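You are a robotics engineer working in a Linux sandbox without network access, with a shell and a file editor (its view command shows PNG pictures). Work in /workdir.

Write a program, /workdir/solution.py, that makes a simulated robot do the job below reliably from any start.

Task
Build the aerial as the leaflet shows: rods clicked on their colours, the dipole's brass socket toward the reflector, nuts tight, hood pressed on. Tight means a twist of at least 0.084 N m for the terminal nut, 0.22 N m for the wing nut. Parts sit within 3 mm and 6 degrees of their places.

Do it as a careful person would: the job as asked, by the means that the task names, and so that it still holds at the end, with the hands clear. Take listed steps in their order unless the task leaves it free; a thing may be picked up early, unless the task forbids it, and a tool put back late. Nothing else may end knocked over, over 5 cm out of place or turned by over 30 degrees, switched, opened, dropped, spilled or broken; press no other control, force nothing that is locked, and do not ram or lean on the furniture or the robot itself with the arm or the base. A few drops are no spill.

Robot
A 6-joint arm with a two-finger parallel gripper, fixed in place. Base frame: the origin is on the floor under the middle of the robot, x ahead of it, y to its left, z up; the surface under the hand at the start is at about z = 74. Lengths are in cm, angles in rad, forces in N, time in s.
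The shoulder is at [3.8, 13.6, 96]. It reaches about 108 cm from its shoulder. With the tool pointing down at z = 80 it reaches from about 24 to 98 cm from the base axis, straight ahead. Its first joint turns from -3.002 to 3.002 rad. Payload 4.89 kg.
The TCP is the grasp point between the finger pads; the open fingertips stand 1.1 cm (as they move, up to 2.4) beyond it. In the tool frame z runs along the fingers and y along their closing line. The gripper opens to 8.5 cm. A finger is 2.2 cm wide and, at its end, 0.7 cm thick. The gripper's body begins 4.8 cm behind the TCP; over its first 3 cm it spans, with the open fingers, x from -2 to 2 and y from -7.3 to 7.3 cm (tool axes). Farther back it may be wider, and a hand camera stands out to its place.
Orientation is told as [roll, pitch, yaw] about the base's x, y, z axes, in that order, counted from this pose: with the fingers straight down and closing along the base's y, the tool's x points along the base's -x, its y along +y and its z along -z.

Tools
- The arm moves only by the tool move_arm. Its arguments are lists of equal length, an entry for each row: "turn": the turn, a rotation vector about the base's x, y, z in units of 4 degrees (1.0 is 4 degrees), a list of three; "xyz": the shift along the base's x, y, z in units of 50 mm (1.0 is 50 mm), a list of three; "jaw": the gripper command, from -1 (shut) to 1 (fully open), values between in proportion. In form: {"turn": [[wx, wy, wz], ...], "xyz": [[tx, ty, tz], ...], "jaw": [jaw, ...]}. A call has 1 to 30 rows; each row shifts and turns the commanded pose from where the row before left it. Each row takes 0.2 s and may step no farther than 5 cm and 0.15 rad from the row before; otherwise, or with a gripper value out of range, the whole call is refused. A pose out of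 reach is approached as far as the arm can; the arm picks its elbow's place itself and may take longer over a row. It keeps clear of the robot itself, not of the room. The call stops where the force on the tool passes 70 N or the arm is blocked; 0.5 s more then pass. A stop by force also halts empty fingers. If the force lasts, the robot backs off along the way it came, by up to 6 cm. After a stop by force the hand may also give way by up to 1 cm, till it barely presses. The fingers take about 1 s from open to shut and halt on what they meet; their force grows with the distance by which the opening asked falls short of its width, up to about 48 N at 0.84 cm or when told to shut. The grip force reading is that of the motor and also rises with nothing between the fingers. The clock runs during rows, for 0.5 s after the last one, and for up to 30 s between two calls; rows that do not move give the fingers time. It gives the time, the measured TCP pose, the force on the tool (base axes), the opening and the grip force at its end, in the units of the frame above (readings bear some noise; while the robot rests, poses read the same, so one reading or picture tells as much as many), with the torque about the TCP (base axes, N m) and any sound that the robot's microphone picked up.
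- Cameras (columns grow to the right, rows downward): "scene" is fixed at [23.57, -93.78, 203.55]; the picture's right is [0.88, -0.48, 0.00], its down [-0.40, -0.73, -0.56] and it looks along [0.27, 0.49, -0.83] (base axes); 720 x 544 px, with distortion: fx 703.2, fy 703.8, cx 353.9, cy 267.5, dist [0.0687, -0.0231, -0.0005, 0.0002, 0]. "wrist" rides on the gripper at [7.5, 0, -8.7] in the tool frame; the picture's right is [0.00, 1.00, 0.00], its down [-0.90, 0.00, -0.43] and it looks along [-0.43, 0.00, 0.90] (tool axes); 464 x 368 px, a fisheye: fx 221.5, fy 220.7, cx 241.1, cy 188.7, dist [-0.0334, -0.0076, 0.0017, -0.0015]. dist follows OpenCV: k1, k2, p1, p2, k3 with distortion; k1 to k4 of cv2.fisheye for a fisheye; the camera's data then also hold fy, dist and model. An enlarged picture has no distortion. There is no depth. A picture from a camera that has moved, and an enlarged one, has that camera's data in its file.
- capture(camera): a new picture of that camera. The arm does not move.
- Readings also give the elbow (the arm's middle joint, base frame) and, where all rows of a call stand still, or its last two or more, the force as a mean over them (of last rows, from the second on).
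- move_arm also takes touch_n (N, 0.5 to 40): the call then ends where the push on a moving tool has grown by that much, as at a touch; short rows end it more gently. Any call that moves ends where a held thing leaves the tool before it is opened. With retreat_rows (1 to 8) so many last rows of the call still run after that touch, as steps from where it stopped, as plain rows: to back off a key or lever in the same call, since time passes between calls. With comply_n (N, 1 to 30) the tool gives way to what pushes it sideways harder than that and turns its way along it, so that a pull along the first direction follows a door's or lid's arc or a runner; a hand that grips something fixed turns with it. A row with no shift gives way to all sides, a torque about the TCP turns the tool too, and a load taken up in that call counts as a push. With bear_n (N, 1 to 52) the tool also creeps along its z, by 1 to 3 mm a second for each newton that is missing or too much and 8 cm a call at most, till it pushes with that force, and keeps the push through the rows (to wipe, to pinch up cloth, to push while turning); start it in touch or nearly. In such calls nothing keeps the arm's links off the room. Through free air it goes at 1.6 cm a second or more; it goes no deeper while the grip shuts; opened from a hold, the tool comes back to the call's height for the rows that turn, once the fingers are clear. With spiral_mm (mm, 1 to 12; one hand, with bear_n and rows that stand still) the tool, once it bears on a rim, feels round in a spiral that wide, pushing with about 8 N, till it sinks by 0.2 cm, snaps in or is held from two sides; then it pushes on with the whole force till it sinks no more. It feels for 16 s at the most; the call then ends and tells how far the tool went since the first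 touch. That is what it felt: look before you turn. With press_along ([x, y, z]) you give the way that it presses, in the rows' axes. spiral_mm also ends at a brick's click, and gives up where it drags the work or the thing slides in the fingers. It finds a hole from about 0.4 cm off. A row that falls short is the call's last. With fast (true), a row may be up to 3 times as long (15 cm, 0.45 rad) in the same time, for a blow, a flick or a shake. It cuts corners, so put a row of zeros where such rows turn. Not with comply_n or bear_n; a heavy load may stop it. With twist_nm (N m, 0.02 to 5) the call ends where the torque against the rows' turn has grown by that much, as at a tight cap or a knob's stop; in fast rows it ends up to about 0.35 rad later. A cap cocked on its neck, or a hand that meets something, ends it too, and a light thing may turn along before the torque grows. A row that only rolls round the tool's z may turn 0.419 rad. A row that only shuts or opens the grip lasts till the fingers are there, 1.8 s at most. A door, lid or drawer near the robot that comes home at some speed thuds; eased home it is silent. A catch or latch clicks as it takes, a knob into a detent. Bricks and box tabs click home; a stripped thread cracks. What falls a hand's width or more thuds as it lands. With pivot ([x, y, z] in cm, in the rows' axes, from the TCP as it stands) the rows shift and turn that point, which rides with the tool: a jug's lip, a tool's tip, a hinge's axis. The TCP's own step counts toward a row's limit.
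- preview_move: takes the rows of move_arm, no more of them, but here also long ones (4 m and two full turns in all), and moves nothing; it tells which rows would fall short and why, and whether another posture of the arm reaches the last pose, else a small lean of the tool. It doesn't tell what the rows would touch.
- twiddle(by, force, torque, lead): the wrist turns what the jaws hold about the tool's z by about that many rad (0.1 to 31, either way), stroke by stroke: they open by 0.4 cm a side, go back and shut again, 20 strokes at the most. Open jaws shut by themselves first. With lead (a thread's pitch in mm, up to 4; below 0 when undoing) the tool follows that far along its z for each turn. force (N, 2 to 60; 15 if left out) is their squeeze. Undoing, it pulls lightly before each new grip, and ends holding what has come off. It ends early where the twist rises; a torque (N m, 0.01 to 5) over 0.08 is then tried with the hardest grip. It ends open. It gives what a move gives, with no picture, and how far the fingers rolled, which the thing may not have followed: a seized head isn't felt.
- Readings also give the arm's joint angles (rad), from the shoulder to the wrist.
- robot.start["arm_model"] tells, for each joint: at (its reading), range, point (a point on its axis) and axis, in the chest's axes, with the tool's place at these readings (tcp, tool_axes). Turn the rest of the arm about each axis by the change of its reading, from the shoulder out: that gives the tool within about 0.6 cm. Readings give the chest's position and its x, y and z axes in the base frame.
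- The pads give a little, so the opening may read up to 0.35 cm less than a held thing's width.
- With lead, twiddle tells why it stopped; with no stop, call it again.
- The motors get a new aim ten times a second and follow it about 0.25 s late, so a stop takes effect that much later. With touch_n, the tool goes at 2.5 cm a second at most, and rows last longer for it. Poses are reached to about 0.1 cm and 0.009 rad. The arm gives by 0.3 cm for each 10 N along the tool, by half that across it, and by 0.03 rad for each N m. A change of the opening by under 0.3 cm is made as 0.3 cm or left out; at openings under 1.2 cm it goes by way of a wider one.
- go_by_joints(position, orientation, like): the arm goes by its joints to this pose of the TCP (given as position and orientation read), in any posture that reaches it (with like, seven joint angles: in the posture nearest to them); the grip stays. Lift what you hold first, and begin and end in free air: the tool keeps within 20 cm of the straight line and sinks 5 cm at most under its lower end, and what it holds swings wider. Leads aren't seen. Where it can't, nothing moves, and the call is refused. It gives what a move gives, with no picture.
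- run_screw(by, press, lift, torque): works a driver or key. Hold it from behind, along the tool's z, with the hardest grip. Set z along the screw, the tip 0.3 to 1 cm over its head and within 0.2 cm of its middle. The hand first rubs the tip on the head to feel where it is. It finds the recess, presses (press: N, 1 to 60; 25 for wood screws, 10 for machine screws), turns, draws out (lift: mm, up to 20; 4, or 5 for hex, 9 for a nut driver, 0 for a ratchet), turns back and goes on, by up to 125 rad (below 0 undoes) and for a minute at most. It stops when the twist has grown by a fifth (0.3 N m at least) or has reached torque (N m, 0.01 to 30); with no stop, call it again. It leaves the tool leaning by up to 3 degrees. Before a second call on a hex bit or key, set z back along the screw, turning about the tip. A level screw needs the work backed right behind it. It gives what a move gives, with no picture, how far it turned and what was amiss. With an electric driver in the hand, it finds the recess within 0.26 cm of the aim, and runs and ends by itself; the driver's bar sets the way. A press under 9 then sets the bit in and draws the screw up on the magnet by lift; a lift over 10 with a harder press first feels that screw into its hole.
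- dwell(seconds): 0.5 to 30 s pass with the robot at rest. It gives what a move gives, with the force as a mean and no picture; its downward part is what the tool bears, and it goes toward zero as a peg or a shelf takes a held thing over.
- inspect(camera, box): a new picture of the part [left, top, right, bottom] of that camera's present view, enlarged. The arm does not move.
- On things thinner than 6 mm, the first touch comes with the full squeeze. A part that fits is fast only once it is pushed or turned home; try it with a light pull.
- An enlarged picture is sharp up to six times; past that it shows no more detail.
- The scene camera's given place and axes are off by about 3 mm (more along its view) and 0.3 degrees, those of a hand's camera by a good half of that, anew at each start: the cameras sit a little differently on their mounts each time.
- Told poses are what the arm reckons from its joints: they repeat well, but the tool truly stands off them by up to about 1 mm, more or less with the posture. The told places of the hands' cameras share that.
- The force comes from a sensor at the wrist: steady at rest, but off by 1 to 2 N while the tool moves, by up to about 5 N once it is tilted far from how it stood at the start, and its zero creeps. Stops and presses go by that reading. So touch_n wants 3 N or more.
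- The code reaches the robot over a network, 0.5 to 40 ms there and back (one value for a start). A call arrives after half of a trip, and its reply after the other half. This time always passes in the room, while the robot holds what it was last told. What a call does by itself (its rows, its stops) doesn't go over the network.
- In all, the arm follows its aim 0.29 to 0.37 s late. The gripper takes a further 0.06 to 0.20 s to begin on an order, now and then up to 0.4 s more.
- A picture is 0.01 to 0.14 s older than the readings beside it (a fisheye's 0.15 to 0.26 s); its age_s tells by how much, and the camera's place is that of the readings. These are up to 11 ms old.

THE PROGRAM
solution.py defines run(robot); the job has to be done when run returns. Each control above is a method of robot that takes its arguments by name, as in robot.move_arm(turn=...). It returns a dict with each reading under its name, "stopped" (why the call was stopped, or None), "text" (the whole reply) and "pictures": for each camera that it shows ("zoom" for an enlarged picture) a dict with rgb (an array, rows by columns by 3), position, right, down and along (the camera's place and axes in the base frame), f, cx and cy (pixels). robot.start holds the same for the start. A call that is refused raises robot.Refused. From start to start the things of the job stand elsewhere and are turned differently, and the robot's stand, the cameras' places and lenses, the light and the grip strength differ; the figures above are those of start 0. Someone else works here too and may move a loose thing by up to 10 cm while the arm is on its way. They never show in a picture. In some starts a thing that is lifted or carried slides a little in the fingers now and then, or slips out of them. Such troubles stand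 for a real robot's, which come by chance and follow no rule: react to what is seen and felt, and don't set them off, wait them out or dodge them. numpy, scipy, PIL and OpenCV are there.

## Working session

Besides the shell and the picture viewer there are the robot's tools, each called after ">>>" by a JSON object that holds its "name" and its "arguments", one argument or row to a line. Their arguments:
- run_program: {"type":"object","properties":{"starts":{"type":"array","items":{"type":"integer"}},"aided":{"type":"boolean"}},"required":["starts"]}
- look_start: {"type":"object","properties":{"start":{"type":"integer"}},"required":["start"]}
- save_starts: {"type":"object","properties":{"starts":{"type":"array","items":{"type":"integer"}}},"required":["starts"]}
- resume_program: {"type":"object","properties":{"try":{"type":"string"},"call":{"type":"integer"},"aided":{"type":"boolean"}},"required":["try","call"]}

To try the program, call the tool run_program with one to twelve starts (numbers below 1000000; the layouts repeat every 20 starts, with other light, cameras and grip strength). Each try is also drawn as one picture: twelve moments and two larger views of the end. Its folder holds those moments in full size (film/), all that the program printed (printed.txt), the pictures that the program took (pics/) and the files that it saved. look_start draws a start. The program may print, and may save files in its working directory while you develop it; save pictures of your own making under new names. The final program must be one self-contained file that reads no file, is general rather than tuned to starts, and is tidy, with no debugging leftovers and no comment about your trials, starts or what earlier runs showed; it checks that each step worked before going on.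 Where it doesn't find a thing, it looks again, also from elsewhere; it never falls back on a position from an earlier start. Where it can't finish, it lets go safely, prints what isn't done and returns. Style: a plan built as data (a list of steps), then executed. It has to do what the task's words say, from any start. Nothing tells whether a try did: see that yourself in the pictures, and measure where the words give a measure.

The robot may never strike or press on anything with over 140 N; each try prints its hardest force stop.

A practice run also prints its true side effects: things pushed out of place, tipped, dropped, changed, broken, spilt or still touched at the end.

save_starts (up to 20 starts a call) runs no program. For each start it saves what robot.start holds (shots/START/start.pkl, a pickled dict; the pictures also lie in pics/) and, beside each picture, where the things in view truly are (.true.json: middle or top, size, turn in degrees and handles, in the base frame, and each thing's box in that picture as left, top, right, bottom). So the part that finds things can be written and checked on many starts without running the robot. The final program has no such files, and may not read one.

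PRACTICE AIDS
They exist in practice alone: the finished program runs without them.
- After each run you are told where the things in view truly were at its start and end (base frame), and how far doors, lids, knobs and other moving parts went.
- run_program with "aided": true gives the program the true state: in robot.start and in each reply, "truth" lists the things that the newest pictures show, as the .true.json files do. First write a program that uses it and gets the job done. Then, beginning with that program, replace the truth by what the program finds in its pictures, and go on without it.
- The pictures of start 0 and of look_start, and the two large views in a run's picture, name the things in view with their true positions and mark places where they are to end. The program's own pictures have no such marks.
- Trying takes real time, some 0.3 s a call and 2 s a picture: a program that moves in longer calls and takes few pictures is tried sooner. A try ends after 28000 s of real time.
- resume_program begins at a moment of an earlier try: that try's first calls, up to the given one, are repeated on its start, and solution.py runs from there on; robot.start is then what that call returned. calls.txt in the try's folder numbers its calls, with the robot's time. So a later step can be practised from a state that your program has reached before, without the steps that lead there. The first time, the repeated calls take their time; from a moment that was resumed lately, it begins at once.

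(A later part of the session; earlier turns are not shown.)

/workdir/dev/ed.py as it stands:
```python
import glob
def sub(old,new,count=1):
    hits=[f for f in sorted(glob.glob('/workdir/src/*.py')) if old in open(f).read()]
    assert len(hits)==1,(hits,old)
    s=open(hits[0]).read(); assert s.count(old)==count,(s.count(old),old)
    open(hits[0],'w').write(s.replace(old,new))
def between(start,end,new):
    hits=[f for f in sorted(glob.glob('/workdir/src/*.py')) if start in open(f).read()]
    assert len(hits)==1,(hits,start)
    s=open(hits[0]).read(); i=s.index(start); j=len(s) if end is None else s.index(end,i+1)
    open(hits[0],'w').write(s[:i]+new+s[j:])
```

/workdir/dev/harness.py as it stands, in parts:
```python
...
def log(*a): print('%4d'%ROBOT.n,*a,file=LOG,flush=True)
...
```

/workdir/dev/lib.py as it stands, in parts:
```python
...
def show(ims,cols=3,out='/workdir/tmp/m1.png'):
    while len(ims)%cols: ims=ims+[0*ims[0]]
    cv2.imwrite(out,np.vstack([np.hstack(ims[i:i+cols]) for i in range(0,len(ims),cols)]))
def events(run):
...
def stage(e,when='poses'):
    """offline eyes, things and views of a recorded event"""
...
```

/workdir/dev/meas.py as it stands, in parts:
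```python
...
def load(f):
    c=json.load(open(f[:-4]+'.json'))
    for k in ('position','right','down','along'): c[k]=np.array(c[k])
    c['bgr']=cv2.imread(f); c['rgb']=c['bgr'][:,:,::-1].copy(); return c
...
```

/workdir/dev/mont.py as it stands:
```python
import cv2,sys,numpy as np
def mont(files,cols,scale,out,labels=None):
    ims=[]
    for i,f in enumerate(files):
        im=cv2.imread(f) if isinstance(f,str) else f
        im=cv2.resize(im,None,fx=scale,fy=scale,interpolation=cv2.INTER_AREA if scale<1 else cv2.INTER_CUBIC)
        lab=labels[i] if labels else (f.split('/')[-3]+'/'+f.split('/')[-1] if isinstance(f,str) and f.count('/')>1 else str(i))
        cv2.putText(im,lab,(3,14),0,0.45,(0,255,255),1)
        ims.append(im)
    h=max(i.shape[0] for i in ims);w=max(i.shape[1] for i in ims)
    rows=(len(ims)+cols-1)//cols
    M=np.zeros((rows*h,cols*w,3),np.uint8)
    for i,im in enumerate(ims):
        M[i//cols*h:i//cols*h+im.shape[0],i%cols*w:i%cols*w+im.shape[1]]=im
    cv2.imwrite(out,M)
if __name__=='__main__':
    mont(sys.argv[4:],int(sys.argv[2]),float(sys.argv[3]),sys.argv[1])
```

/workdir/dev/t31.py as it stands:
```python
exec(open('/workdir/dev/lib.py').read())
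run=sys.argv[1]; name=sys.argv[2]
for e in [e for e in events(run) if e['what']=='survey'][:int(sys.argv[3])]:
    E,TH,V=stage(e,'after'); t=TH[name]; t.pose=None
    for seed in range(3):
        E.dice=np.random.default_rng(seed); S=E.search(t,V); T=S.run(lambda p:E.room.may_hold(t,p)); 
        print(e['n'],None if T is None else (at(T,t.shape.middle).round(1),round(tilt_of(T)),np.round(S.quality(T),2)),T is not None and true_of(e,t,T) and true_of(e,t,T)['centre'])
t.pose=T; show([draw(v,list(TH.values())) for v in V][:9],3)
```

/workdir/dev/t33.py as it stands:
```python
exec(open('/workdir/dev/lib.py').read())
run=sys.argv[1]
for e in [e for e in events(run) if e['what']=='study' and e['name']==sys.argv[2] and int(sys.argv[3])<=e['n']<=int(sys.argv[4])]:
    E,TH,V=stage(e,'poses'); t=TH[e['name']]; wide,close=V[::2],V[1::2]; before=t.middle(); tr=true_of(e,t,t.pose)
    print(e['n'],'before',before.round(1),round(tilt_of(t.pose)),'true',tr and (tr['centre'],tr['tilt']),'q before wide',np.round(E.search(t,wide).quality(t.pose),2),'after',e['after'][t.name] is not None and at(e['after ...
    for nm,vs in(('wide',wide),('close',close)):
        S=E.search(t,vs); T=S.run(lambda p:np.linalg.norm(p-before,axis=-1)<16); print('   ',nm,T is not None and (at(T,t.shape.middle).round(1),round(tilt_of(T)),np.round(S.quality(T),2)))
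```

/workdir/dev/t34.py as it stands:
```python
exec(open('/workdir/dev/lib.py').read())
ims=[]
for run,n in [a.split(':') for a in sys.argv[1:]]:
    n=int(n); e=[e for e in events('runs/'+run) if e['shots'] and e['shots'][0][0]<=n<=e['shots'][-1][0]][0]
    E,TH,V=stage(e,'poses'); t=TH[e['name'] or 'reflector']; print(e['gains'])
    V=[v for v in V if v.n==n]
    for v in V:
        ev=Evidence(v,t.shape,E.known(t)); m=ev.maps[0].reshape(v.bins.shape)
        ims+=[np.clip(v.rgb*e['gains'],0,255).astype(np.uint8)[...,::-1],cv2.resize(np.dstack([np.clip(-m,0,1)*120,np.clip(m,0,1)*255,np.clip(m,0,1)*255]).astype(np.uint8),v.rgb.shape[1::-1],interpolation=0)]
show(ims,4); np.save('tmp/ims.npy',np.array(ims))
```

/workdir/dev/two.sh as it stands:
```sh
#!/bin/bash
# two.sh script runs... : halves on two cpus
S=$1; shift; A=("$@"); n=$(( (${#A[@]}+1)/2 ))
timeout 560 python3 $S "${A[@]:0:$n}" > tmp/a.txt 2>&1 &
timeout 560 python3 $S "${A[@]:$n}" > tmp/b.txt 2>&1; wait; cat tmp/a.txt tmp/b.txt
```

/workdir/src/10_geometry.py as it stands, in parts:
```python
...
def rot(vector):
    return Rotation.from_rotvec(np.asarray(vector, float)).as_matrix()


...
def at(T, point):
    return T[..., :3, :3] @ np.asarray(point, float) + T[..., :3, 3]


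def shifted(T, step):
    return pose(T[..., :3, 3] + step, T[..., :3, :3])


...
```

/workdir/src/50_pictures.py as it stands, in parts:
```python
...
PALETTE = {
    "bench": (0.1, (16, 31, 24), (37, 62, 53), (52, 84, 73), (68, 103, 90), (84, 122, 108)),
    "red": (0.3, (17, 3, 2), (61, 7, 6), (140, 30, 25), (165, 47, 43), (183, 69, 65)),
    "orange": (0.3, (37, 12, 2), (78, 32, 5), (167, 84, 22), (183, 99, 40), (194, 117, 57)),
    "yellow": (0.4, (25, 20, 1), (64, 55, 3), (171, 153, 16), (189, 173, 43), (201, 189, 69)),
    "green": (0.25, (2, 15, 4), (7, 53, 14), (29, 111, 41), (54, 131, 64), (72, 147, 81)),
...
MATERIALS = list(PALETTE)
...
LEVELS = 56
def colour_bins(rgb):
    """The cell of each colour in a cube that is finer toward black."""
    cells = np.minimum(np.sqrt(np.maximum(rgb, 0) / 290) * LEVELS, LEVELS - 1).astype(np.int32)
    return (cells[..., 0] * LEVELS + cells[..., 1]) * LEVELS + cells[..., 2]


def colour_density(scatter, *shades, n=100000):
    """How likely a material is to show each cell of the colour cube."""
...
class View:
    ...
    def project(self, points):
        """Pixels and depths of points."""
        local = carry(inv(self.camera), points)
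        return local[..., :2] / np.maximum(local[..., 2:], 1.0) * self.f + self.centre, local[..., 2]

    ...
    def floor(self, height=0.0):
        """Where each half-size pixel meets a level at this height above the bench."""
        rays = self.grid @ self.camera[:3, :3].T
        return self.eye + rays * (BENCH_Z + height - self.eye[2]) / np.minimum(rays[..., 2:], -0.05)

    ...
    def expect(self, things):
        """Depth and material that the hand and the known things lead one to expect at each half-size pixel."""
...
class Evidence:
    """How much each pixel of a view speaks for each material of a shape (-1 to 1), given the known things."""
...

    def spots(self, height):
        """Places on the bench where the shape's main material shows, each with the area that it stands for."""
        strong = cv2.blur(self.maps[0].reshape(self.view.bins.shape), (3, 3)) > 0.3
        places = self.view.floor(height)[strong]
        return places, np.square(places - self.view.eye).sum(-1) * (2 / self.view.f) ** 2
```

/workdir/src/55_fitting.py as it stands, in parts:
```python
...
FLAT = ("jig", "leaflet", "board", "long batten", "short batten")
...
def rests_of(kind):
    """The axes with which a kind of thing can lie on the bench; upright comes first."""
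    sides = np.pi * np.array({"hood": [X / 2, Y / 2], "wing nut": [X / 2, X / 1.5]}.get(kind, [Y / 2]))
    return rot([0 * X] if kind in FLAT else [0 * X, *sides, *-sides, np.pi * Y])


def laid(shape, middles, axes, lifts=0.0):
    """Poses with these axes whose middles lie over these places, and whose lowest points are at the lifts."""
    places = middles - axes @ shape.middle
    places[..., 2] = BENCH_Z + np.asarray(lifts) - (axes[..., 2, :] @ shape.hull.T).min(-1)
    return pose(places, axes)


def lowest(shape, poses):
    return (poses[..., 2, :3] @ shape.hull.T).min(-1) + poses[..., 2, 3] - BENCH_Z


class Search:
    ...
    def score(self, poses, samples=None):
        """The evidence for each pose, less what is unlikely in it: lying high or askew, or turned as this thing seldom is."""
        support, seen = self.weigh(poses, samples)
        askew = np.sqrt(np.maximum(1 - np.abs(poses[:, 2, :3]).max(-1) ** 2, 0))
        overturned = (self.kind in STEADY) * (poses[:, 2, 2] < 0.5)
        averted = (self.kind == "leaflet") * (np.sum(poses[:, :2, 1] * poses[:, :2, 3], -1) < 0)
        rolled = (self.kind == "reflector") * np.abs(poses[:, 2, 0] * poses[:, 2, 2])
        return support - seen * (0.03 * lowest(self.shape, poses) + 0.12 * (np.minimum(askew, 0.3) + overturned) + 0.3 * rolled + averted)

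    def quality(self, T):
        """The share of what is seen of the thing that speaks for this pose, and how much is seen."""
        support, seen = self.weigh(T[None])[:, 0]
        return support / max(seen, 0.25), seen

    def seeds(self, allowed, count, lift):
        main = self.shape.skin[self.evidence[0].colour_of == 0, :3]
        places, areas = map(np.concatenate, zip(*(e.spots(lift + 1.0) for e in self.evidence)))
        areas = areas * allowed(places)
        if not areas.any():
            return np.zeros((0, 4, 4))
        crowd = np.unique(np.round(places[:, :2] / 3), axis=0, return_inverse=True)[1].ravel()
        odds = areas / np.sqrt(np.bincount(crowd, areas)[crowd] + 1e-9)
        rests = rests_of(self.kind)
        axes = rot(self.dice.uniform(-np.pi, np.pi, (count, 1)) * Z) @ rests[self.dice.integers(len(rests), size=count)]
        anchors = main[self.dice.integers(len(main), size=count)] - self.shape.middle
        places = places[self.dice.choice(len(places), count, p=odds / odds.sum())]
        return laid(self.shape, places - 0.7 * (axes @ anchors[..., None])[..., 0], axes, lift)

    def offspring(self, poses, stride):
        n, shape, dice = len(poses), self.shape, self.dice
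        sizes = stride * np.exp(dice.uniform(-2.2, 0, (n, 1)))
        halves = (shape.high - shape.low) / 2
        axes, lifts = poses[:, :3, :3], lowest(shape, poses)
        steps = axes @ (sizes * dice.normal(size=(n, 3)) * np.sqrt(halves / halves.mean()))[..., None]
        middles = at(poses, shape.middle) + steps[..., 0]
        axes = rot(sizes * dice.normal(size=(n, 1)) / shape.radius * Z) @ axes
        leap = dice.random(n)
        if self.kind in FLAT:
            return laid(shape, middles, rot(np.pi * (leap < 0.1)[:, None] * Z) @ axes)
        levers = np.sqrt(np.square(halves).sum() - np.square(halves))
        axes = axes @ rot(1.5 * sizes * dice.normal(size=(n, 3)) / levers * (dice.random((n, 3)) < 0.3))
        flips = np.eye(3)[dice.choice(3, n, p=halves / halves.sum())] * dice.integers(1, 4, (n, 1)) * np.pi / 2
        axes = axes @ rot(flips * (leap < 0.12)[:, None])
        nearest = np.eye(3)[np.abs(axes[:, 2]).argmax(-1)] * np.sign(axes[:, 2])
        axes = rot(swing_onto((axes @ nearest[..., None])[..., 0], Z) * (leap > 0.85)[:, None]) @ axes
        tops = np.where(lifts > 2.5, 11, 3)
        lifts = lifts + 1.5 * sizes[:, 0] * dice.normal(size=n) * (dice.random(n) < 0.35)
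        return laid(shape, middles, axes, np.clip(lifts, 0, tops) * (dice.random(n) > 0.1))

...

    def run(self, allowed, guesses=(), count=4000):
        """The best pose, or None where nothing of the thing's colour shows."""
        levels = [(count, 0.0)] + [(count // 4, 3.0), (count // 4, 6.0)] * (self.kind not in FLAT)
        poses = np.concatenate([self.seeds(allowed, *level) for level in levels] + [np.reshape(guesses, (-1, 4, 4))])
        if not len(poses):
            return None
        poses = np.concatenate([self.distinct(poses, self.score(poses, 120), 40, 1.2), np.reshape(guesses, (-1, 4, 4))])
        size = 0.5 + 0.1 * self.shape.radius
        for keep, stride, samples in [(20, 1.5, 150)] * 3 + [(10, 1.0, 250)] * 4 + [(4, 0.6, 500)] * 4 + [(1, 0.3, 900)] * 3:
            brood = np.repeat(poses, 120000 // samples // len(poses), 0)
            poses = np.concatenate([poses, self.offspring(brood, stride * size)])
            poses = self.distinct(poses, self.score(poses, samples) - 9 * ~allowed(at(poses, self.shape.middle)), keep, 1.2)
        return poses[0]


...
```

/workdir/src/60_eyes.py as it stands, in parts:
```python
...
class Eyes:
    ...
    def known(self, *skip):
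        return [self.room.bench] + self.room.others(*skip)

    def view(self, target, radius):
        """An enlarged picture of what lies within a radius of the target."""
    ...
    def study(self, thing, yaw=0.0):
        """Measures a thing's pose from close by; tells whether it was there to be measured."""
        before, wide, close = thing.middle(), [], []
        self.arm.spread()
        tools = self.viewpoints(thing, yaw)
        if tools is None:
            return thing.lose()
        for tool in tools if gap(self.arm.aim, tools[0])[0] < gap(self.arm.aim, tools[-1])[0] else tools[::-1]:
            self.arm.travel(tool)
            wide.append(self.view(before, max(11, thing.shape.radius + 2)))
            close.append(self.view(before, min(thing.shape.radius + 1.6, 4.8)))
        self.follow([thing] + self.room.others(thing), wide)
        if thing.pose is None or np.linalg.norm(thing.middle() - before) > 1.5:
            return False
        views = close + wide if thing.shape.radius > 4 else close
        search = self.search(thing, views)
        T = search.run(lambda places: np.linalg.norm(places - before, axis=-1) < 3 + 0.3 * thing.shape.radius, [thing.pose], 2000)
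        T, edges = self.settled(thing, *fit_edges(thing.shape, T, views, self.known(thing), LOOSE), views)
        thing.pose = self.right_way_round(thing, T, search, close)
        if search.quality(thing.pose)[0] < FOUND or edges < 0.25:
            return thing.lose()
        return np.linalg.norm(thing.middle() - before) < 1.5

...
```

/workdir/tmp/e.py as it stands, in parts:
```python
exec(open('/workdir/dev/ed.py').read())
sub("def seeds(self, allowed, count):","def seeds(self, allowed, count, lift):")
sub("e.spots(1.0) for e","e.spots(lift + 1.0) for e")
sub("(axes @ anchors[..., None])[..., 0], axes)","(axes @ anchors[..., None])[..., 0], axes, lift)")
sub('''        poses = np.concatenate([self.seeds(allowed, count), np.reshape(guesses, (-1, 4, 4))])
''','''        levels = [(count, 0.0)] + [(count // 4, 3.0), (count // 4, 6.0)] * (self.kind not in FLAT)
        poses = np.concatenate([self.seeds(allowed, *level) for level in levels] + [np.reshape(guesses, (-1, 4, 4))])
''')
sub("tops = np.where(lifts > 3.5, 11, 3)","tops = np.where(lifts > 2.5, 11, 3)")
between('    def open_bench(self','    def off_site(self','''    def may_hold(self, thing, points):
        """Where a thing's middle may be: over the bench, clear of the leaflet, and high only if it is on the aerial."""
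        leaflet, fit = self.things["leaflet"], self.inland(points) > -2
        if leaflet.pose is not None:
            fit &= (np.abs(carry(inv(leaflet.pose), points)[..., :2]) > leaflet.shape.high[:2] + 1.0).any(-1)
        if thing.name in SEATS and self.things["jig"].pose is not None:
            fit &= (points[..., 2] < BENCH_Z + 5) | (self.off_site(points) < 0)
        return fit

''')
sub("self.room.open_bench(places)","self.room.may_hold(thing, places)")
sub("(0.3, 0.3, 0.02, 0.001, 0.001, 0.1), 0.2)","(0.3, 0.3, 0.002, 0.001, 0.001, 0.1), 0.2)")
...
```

View /workdir/tmp/m1.png

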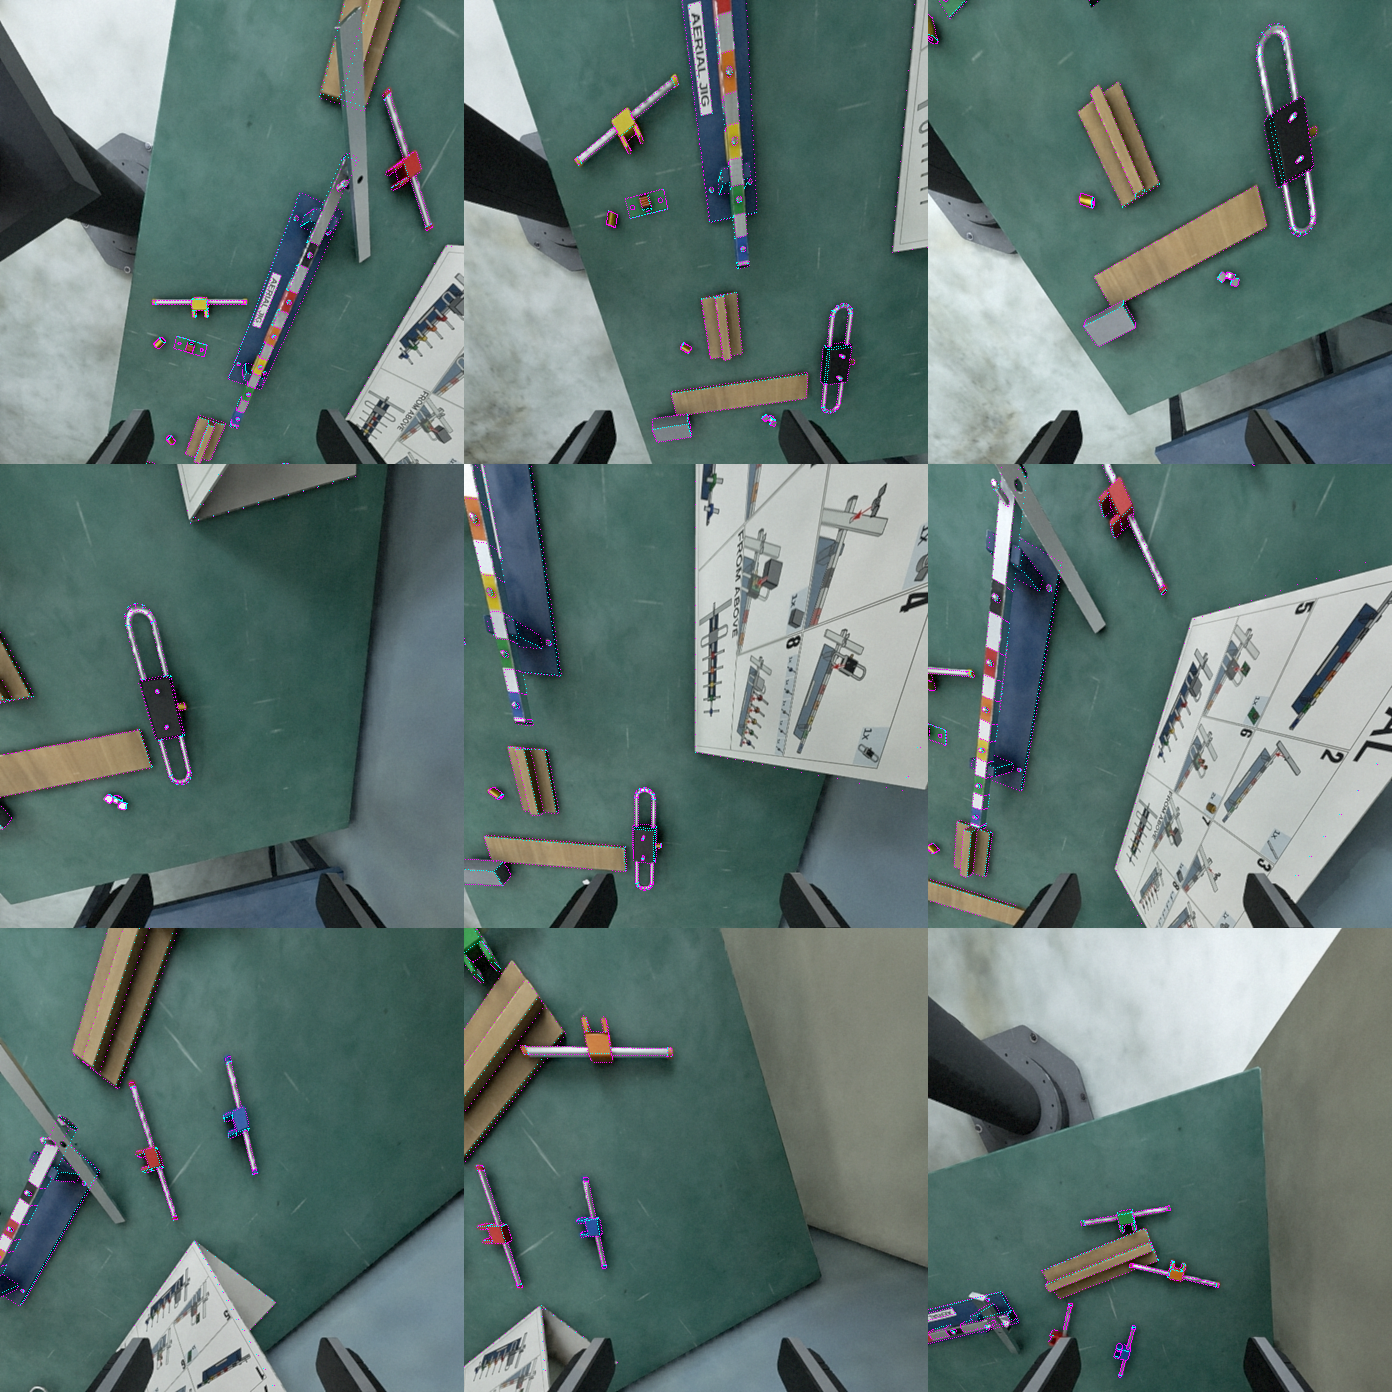

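```bash
cd /workdir && python3 - <<'E'
import sys; sys.path.insert(0,'dev')
from ed import *
between('    def spots(self, height):',None,'''    def spots(self):
        """Rows of the camera's place, a place on the bench that shows the main material, and the area that it stands for."""
        strong = cv2.blur(self.maps[0].reshape(self.view.bins.shape), (3, 3)) > 0.3
        places, eye = self.view.floor(1.5)[strong], self.view.eye
        return np.c_[eye + 0 * places, places, np.square(places - eye).sum(-1) * (2 / self.view.f) ** 2]
''')
between('    def seeds(self, allowed, count, lift):','    def offspring','''    def seeds(self, allowed, count):
        """Poses that put some point of the thing where its colour shows; most lie flat on the bench."""
        shape, dice, loose = self.shape, self.dice, self.kind not in FLAT
        eyes, places, areas = np.split(np.concatenate([e.spots() for e in self.evidence]), [3, 6], axis=1)
        areas = areas[:, 0] * allowed(places)
        if not areas.any():
            return np.zeros((0, 4, 4))
        crowd = np.unique(np.round(places[:, :2] / 3), axis=0, return_inverse=True)[1].ravel()
        odds = areas / np.sqrt(np.bincount(crowd, areas)[crowd] + 1e-9)
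        chosen = dice.choice(len(places), count, p=odds / odds.sum())
        pitches = loose * dice.normal(0, 0.4, (count, 1)) * (dice.random((count, 1)) < 0.25)
        axes = rot(dice.uniform(-np.pi, np.pi, (count, 1)) * Z) @ rot(pitches * X) @ dice.choice(rests_of(self.kind), count)
        poses = laid(shape, np.zeros((count, 3)), axes, loose * dice.choice([0, 0, 0, 0, 3, 6], count))
        main = shape.skin[self.evidence[0].colour_of == 0, :3]
        anchors = at(poses, shape.middle) + 0.7 * (axes @ (dice.choice(main, count) - shape.middle)[..., None])[..., 0] + 0.3 * Z
        eyes, rays = eyes[chosen], (places - eyes)[chosen]
        return shifted(poses, eyes + rays * (anchors - eyes)[:, 2:] / rays[:, 2:] - anchors)

''')
between('    def run(self, allowed, guesses=(), count=4000):','        if not len(poses):','''    def run(self, allowed, guesses=(), count=8000):
        """The best pose, or None where nothing of the thing's colour shows."""
        poses = np.concatenate([self.seeds(allowed, count), np.reshape(guesses, (-1, 4, 4))])
''')
sub("[thing.pose], 2000)","[thing.pose], 4000)")
between('''        return support - seen * (0.03''','    def quality','''        doubt = 0.03 * lowest(self.shape, poses) + 0.12 * (np.minimum(askew, 0.3) + overturned) + 0.3 * rolled + averted
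        surplus = support - seen * doubt - 0.2
        return np.where(surplus > 0, surplus, surplus / (seen + 0.2))

''')
E
grep -n "def shifted" -A6 src/10_geometry.py; timeout 200 python3 dev/t31.py runs/039_start61 reflector 3; cat dev/t24.py
```

```text
59:def shifted(T, step):
60-    return pose(T[..., :3, 3] + step, T[..., :3, :3])
61-
62-
63-def turned(T, vector, centre):
64-    R = rot(vector)
65-    return pose((R @ (T[..., :3, 3] - centre)[..., None])[..., 0] + centre, R @ T[..., :3, :3])
137 (array([30.7, 43.8, 80.3]), 33, array([0.68, 2.61])) [30.6, 43.6, 80.3]
137 (array([30.7, 43.8, 80.3]), 33, array([0.68, 2.61])) [30.6, 43.6, 80.3]
137 (array([30.7, 43.8, 80.4]), 33, array([0.67, 2.68])) [30.6, 43.6, 80.3]
158 (array([30.9, 43.7, 80.4]), 33, array([0.72, 2.31])) [30.6, 43.6, 80.3]
158 (array([30.8, 43.8, 80.3]), 32, array([0.72, 2.4 ])) [30.6, 43.6, 80.3]
158 (array([30.8, 43.6, 80.3]), 33, array([0.71, 2.3 ])) [30.6, 43.6, 80.3]
179 (array([30.7, 43.5, 80.4]), 33, array([0.68, 2.52])) [30.6, 43.6, 80.3]
179 (array([ 51.1, -14.7,  75. ]), 0, array([0.  , 2.25])) [30.6, 43.6, 80.3]
179 (array([30.8, 43.7, 80.3]), 33, array([0.7 , 2.41])) [30.6, 43.6, 80.3]
# first survey of a run, offline, against the truth
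exec(open('/workdir/dev/lib.py').read())
def first_views(run):
    E,TH,views=replay(run,sorted(glob.glob(run+'/state_00*'))[0]); calls=[l.split() for l in open(run+'/calls.txt')]
    V=views(1,21); V=[v for v in V if v.f<600][:10]
    for v in V: v.adjust(pose(),E.gains)
    for t in TH.values(): t.pose=None; t.built=False; t.missed=[]
    return E,TH,V
def truth0(run):
    n=int(run.split('start')[1])%20; out=[]
    for f in glob.glob('shots/%d/pics/*.true.json'%n):
        d=json.load(open(f)); out+=d if isinstance(d,list) else d.get('things',d)
    return [t for t in out if 'size' in t]
if __name__=='__main__':
  for run in sys.argv[1:]:
    for seed in (1,2):
        E,TH,V=first_views(run); E.dice=np.random.default_rng(seed); t0=time.time(); E.identify(V); tr=truth0(run); s=''
        for n,t in TH.items():
            if t.pose is None: s+=' %s:NONE'%n; continue
            c=[np.linalg.norm(t.middle()-x['centre']) for x in tr if kind_of(x)==t.kind]; q=E.search(t,V).quality(t.pose)[0]
            if c and min(c)>.7 or q<.45 or n=='leaflet': s+=' %s:%s/q%.2f'%(n,'%.1f'%min(c) if c else '?',q)
        print(run[-7:],'%ds'%(time.time()-t0),s,flush=True)
```

```bash
cd /workdir && timeout 100 python3 dev/t34.py 039_start68:348 039_start68:351 039_start68:354 039_start68:258; grep -n "BENCH_HALF" src/*.py | head; (timeout 500 dev/two.sh dev/t24.py runs/037_start6? runs/039_start6? runs/039_start70)
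```

```text
[0.87301587 0.89795918 0.88372093]
[0.87301587 0.89795918 0.88372093]
[0.87301587 0.89795918 0.88372093]
[0.87301587 0.89795918 0.88372093]
src/20_shapes.py:200:BENCH_HALF = np.array([67.5, 35.5])
src/20_shapes.py:202:    "bench": Shape([box("bench", *map(both, BENCH_HALF - 1.2), (-0.02, 0))], spacing=3.0),
src/40_motion.py:147:        return (BENCH_HALF - np.abs(carry(inv(self.bench.pose), points)[..., :2])).min(-1)
src/40_motion.py:175:        gaps = np.minimum(gaps, np.minimum(BENCH_HALF[0] + 5 - np.abs(along), BENCH_HALF[1] - back) - radii)
src/60_eyes.py:32:        cover = cv2.blur(askew, tuple(int(n) for n in 2 * BENCH_HALF), borderType=cv2.BORDER_CONSTANT)
src/65_planning.py:285:        places = carry(room.bench.pose, [(x, y, 0) for x in spread(BENCH_HALF[0], 3) for y in spread(BENCH_HALF[1], 3)])
start62 19s  leaflet:0.1/q0.74
start62 15s  leaflet:0.1/q0.74
start63 14s  leaflet:?/q0.53
start63 14s  leaflet:?/q0.53
start66 15s  leaflet:?/q0.66
start66 14s  leaflet:?/q0.66
start69 15s  leaflet:?/q0.66
start69 15s  leaflet:?/q0.66
start61 14s  leaflet:?/q0.73
start61 14s  leaflet:?/q0.73
start64 21s  leaflet:0.5/q0.70 second nut:0.3/q0.44
start64 16s  leaflet:0.5/q0.70 second nut:0.3/q0.44
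start65 14s  leaflet:?/q0.63 reflector:0.8/q0.67
start65 14s  leaflet:?/q0.63 reflector:0.7/q0.68
start67 15s  leaflet:?/q0.69
start67 15s  leaflet:?/q0.69
start68 14s  leaflet:?/q0.70
start68 14s  leaflet:?/q0.70
start70 15s  leaflet:?/q0.69
start70 15s  leaflet:?/q0.69
```

View /workdir/tmp/m1.png

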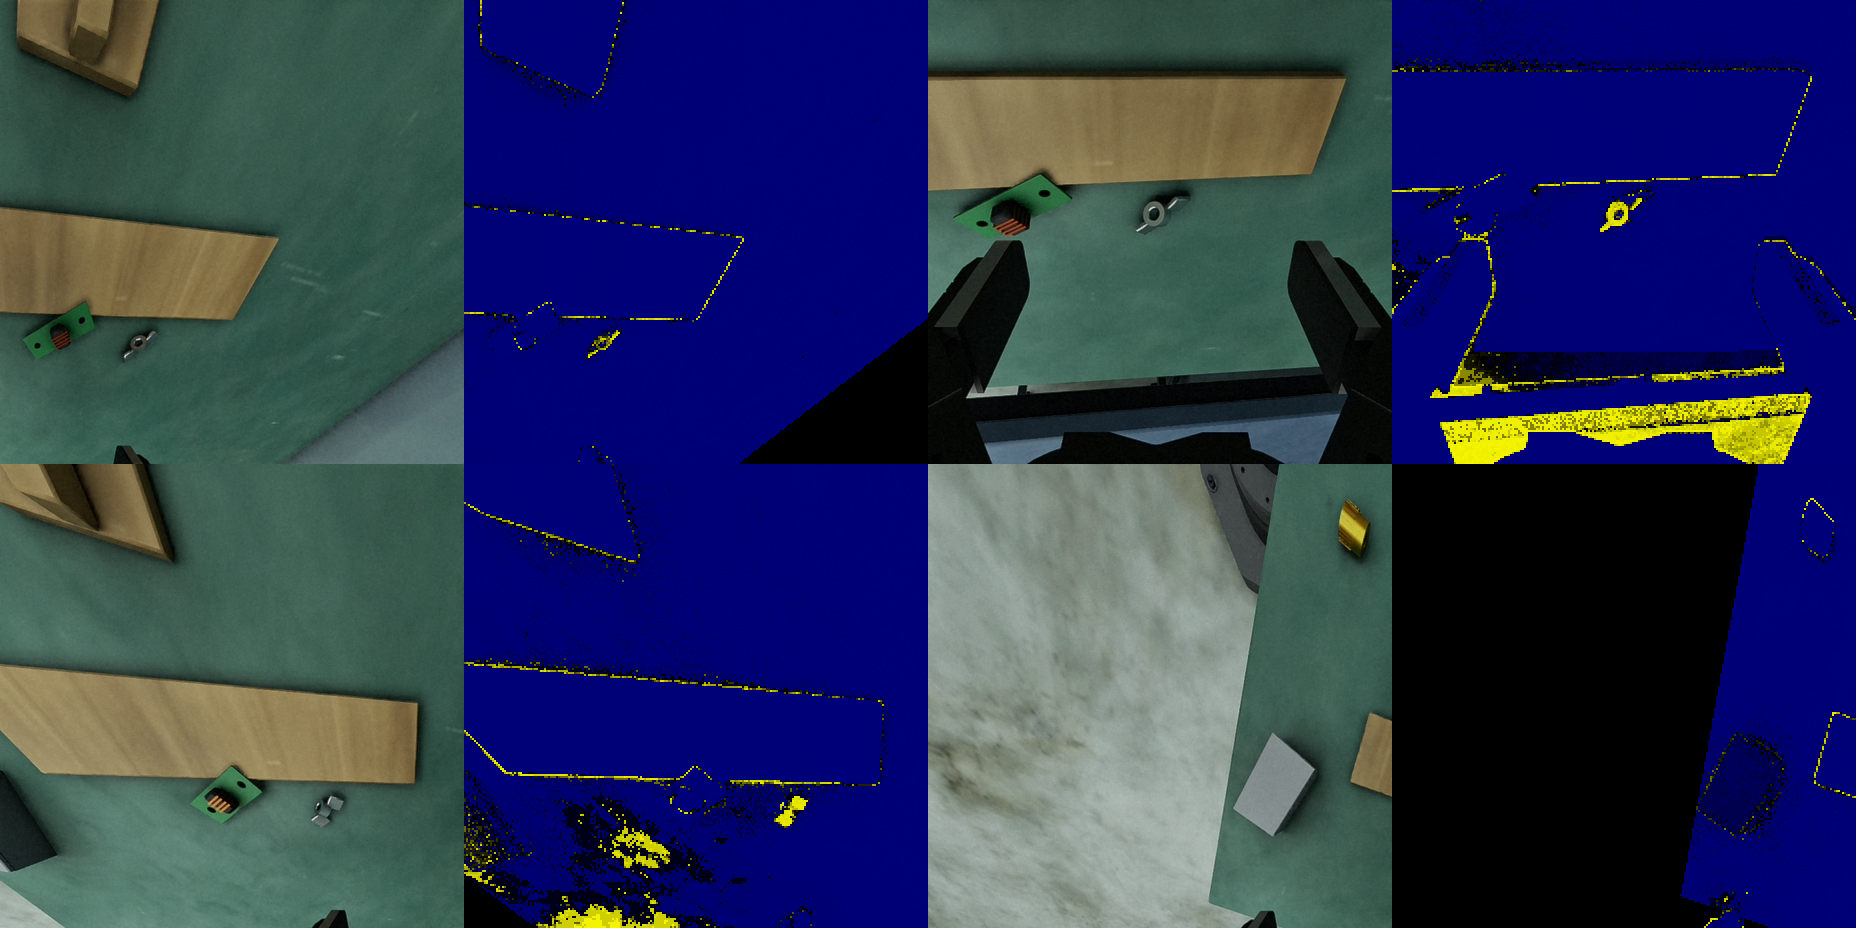

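```bash
cd /workdir && python3 -c "
import numpy as np
ims=np.load('tmp/ims.npy')[...,::-1]
for y,x in((385,180),(455,130),(440,200),(400,5)): print(ims[4][y-3:y+3,x-3:x+3].mean((0,1)).round())"
python3 - <<'E'
import sys; sys.path.insert(0,'/workdir/dev')
from ed import *
sub('(68, 103, 90), (84, 122, 108))','(68, 103, 90), (108, 146, 130))')
E
timeout 250 python3 dev/t33.py runs/039_start68 "wing nut" 340 350; timeout 300 python3 dev/t31.py runs/039_start68 "wing nut" 6
```

```text
[ 93. 132. 119.]
[102. 139. 127.]
[ 80. 120. 106.]
[64. 75. 74.]
348 before [ 62.  -62.4  74.7] 130 true ([62.2, -62.6, 74.6], 120) q before wide [0.31 2.04] after False
    wide (array([ 61.9, -62.6,  74.7]), 130, array([0.39, 2.04]))
    close (array([ 61.9, -62.4,  74.7]), 136, array([0.33, 1.93]))
238 (array([ 62. , -62.6,  74.6]), 125, array([0.41, 3.32])) [62.2, -62.6, 74.6]
238 (array([ 61.9, -62.5,  74.6]), 120, array([0.39, 3.43])) [62.2, -62.6, 74.6]
238 (array([ 62. , -62.6,  74.6]), 123, array([0.41, 3.34])) [62.2, -62.6, 74.6]
268 (array([ 36.5, -68.2,  76.9]), 41, array([0.7 , 1.89])) [62.2, -62.6, 74.6]
268 (array([ 36.2, -67.6,  76.9]), 61, array([0.7 , 1.81])) [62.2, -62.6, 74.6]
268 (array([ 36.3, -68.2,  76.9]), 47, array([0.71, 1.84])) [62.2, -62.6, 74.6]
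298 (array([ 61.8, -62.4,  74.8]), 132, array([0.45, 2.93])) [62.2, -62.6, 74.6]
298 (array([ 61.8, -62.6,  74.6]), 121, array([0.46, 3.18])) [62.2, -62.6, 74.6]
298 (array([ 61.8, -62.3,  74.7]), 90, array([0.4 , 2.88])) [62.2, -62.6, 74.6]
328 (array([ 61.9, -62.6,  74.6]), 119, array([0.41, 3.36])) [62.2, -62.6, 74.6]
328 (array([ 61.9, -62.4,  74.7]), 130, array([0.46, 3.15])) [62.2, -62.6, 74.6]
328 (array([ 61.9, -62.5,  74.7]), 128, array([0.46, 3.  ])) [62.2, -62.6, 74.6]
358 (array([ 62. , -62.6,  74.6]), 120, array([0.4 , 4.03])) [62.2, -62.6, 74.6]
358 (array([ 61.9, -62.5,  74.7]), 129, array([0.44, 3.59])) [62.2, -62.6, 74.6]
358 (array([ 62. , -62.5,  74.6]), 121, array([0.41, 3.91])) [62.2, -62.6, 74.6]
385 (array([ 61.9, -62.5,  74.7]), 125, array([0.44, 3.67])) [62.2, -62.6, 74.6]
385 (array([ 61.9, -62.5,  74.6]), 121, array([0.44, 3.7 ])) [62.2, -62.6, 74.6]
385 (array([ 61.9, -62.5,  74.6]), 123, array([0.44, 3.64])) [62.2, -62.6, 74.6]
```

```bash
cd /workdir && cat > dev/t37.py <<'E'
exec(open('/workdir/dev/lib.py').read())
run,n,name=sys.argv[1],int(sys.argv[2]),sys.argv[3]; p=np.array(eval(sys.argv[4]),float)
e=[e for e in events(run) if e['n']==n][0]; E,TH,V=stage(e,'after'); t=TH[name]; ims=[]
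for v in V:
    px=v.project(p)[0]
    if (px>0).all() and (px<464).all():
        ev=Evidence(v,t.shape,E.known(t)); m=ev.maps[0].reshape(v.bins.shape)
        a=np.clip(v.rgb*e['gains'],0,255).astype(np.uint8)[...,::-1].copy(); cv2.circle(a,tuple(px.astype(int).tolist()),20,(0,0,255))
        ims+=[a,cv2.resize(np.dstack([np.clip(-m,0,1)*120,np.clip(m,0,1)*255,np.clip(m,0,1)*255]).astype(np.uint8),v.rgb.shape[1::-1],interpolation=0)]
show(ims,4)
E
timeout 100 python3 dev/t37.py runs/039_start68 268 "wing nut" "[36.4,-68,76.9]"
```

```text
Traceback (most recent call last):
  File "/workdir/dev/t37.py", line 8, in <module>
    a=np.clip(v.rgb*e['gains'],0,255).astype(np.uint8)[...,::-1].copy(); cv2.circle(a,tuple(px.astype(int).tolist()),20,(0,0,255))
                                                                         ~~~~~~~~~~^^^^^^^^^^^^^^^^^^^^^^^^^^^^^^^^^^^^^^^^^^^^^^^
cv2.error: OpenCV(4.12.0) :-1: error: (-5:Bad argument) in function 'circle'
> Overload resolution failed:
>  - Can't parse 'center'. Expected sequence length 2, got 1
>  - Can't parse 'center'. Expected sequence length 2, got 1
```

View /workdir/tmp/m1.png

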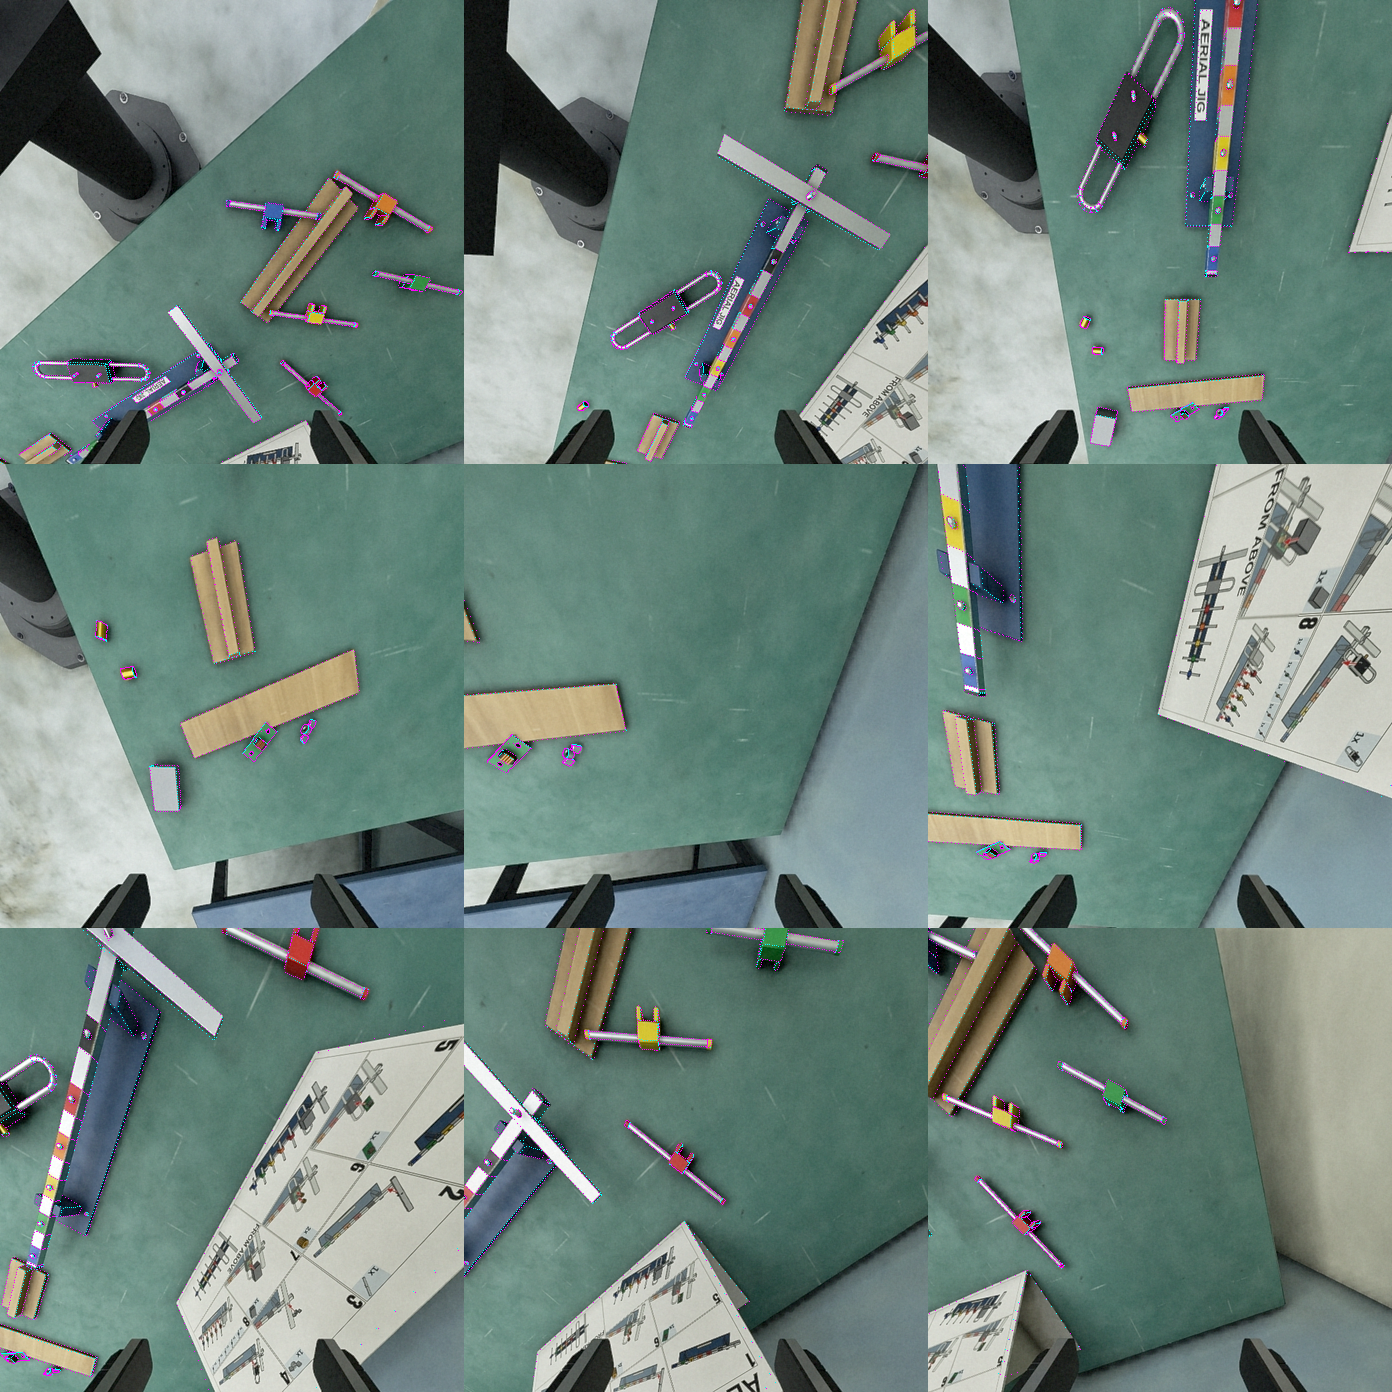

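```bash
cd /workdir && cat > dev/t38.py <<'E'
exec(open('/workdir/dev/lib.py').read())
out={m:[] for m in MATERIALS}; rng=np.random.default_rng(0)
for run in sorted(os.path.dirname(f) for f in glob.glob('runs/03[5-9]*/events.pkl')):
    if not os.path.isdir(run+'/pics'): continue
    ev=[e for e in events(run) if e['what']=='study' and e['result'] and None not in e['files']][:22]
    for e in ev:
        E,TH,V=stage(e,'after')
        for v in V[::2]+V[1:2]:
            d,m=v.expect(E.known()); k=np.ones((5,5)); m8=np.where(np.isfinite(d)&(d>17),m,99).astype(np.uint8); pure=cv2.erode(m8,k)==cv2.dilate(m8,k)
            glare=v.small.min(-1,keepdims=True)>230; px=np.where(glare,PALETTE['metal'][-1],v.small*e['gains'])
            for i,name in enumerate(MATERIALS):
                P=px[pure&(m8==i)]
                if len(P)>10: out[name].append((run[-2:],P[rng.integers(len(P),size=min(len(P),60))]))
pickle.dump(out,open('tmp/mats.pkl','wb'))
E
timeout 550 python3 dev/t38.py; cat > dev/t39.py <<'E'
exec(open('/workdir/dev/lib.py').read())
out=pickle.load(open('tmp/mats.pkl','rb')); floor=0.02/LEVELS**3
for name in MATERIALS:
    if not out[name]: continue
    P=np.concatenate([p for _,p in out[name]]); b=colour_bins(P); s0,*sh=PALETTE[name]
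    l=P.mean(1); o=np.argsort(l); q=[np.median(P[o[int(a*len(P)):int(c*len(P))]],0).round().astype(int).tolist() for a,c in((0,.02),(.09,.15),(.45,.55),(.85,.91),(.98,1))]
    f=lambda s,sh:np.log(colour_density(s,*sh)[b]+floor).mean()
    print('%-8s n%6d now %.2f %.2f |'%(name,len(P),s0,f(s0,sh)),' '.join('%.2f:%.2f/%.2f'%(s,f(s,sh),f(s,q)) for s in(.1,.16,.22,.3,.42)),'\n         ',sh,'\n         ',q)
E
timeout 500 python3 dev/t39.py
```

```text
bench    n 43440 now 0.10 -4.61 | 0.10:-4.61/-4.54 0.16:-4.81/-4.73 0.22:-5.04/-4.96 0.30:-5.35/-5.27 0.42:-5.79/-5.71 
          [(16, 31, 24), (37, 62, 53), (52, 84, 73), (68, 103, 90), (108, 146, 130)] 
          [[22, 40, 33], [41, 69, 59], [54, 87, 75], [69, 104, 91], [88, 125, 110]]
red      n  4691 now 0.30 -7.89 | 0.10:-9.21/-8.78 0.16:-8.51/-8.14 0.22:-8.13/-7.76 0.30:-7.89/-7.56 0.42:-7.83/-7.53 
          [(17, 3, 2), (61, 7, 6), (140, 30, 25), (165, 47, 43), (183, 69, 65)] 
          [[25, 2, 2], [56, 7, 6], [140, 28, 22], [162, 38, 34], [182, 150, 140]]
orange   n  4563 now 0.30 -8.29 | 0.10:-10.00/-9.55 0.16:-9.22/-8.81 0.22:-8.67/-8.37 0.30:-8.29/-8.03 0.42:-8.13/-7.90 
          [(37, 12, 2), (78, 32, 5), (167, 84, 22), (183, 99, 40), (194, 117, 57)] 
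          [[28, 6, 1], [69, 28, 5], [161, 85, 21], [199, 99, 28], [200, 153, 120]]
yellow   n  4721 now 0.40 -8.26 | 0.10:-10.15/-10.35 0.16:-9.27/-9.45 0.22:-8.75/-8.83 0.30:-8.38/-8.42 0.42:-8.25/-8.18 
          [(25, 20, 1), (64, 55, 3), (171, 153, 16), (189, 173, 43), (201, 189, 69)] 
          [[28, 21, 1], [76, 64, 4], [149, 139, 15], [191, 172, 25], [205, 189, 110]]
green    n  3100 now 0.25 -7.15 | 0.10:-7.69/-7.32 0.16:-7.33/-6.98 0.22:-7.17/-6.85 0.30:-7.15/-6.85 0.42:-7.27/-7.02 
          [(2, 15, 4), (7, 53, 14), (29, 111, 41), (54, 131, 64), (72, 147, 81)] 
          [[1, 14, 2], [5, 43, 8], [21, 95, 33], [35, 121, 48], [110, 151, 114]]
blue     n  2350 now 0.25 -7.83 | 0.10:-8.94/-8.03 0.16:-8.27/-7.54 0.22:-7.92/-7.31 0.30:-7.74/-7.22 0.42:-7.70/-7.30 
          [(1, 5, 13), (5, 19, 53), (27, 61, 128), (48, 82, 151), (67, 98, 162)] 
          [[1, 2, 8], [4, 14, 41], [20, 56, 121], [33, 73, 150], [143, 159, 181]]
navy     n 14936 now 0.16 -5.97 | 0.10:-6.09/-5.90 0.16:-5.97/-5.81 0.22:-5.99/-5.86 0.30:-6.12/-6.01 0.42:-6.40/-6.30 
          [(2, 6, 12), (8, 18, 31), (24, 42, 62), (38, 58, 82), (53, 72, 94)] 
          [[2, 6, 13], [10, 21, 35], [22, 40, 61], [34, 55, 80], [51, 70, 93]]
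black    n  4978 now 0.10 -5.89 | 0.10:-5.89/-5.84 0.16:-5.94/-5.87 0.22:-6.06/-5.99 0.30:-6.27/-6.18 0.42:-6.60/-6.51 
          [(2, 3, 3), (5, 7, 6), (19, 21, 21), (50, 54, 52), (95, 105, 97)] 
          [[2, 3, 2], [5, 6, 6], [14, 16, 16], [38, 42, 40], [162, 169, 163]]
brass    n 10256 now 0.42 -8.24 | 0.10:-9.76/-9.33 0.16:-9.10/-8.68 0.22:-8.66/-8.31 0.30:-8.36/-8.10 0.42:-8.24/-8.05 
          [(13, 13, 0), (31, 32, 3), (89, 67, 7), (198, 169, 46), (230, 213, 69)] 
          [[5, 2, 0], [30, 33, 4], [100, 75, 8], [201, 177, 49], [278, 233, 68]]
wood     n 27207 now 0.10 -5.92 | 0.10:-5.92/-5.72 0.16:-5.88/-5.73 0.22:-5.95/-5.84 0.30:-6.13/-6.04 0.42:-6.44/-6.38 
          [(22, 18, 7), (62, 51, 28), (123, 104, 65), (153, 133, 88), (171, 153, 105)] 
          [[30, 24, 10], [75, 61, 34], [126, 106, 67], [156, 133, 86], [190, 157, 105]]
grey     n  7651 now 0.10 -5.22 | 0.10:-5.22/-5.14 0.16:-5.41/-5.33 0.22:-5.63/-5.57 0.30:-5.93/-5.88 0.42:-6.35/-6.32 
          [(17, 23, 21), (33, 40, 37), (103, 112, 111), (131, 142, 141), (150, 160, 158)] 
          [[17, 23, 20], [37, 44, 42], [99, 109, 108], [126, 135, 134], [157, 164, 162]]
metal    n 19362 now 0.30 -6.88 | 0.10:-6.85/-6.80 0.16:-6.73/-6.70 0.22:-6.76/-6.72 0.30:-6.88/-6.84 0.42:-7.12/-7.10 
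          [(19, 30, 30), (60, 73, 71), (122, 134, 129), (211, 224, 218), (238, 251, 246)] 
          [[10, 17, 15], [60, 71, 66], [123, 133, 123], [219, 227, 216], [264, 268, 245]]
paper    n  6985 now 0.10 -5.98 | 0.10:-5.98/-5.92 0.16:-5.98/-5.93 0.22:-6.07/-6.04 0.30:-6.26/-6.24 0.42:-6.58/-6.57 
          [(18, 26, 29), (61, 65, 57), (148, 155, 140), (173, 181, 165), (189, 194, 179)] 
          [[14, 23, 26], [71, 76, 68], [145, 155, 142], [177, 181, 163], [199, 204, 188]]
circuit  n  3741 now 0.16 -6.45 | 0.10:-6.70/-6.70 0.16:-6.45/-6.46 0.22:-6.37/-6.37 0.30:-6.41/-6.40 0.42:-6.60/-6.58 
          [(8, 38, 17), (19, 71, 35), (29, 93, 49), (55, 115, 72), (67, 135, 86)] 
          [[4, 20, 8], [17, 66, 33], [30, 92, 49], [50, 114, 68], [65, 132, 84]]
core     n  2407 now 0.50 -8.96 | 0.10:-11.90/-11.39 0.16:-10.91/-10.60 0.22:-10.23/-9.95 0.30:-9.59/-9.40 0.42:-9.11/-8.96 
          [(2, 3, 1), (5, 6, 3), (37, 22, 15), (126, 63, 31), (193, 117, 58)] 
          [[3, 4, 2], [7, 8, 5], [48, 23, 15], [120, 64, 33], [196, 109, 59]]
```

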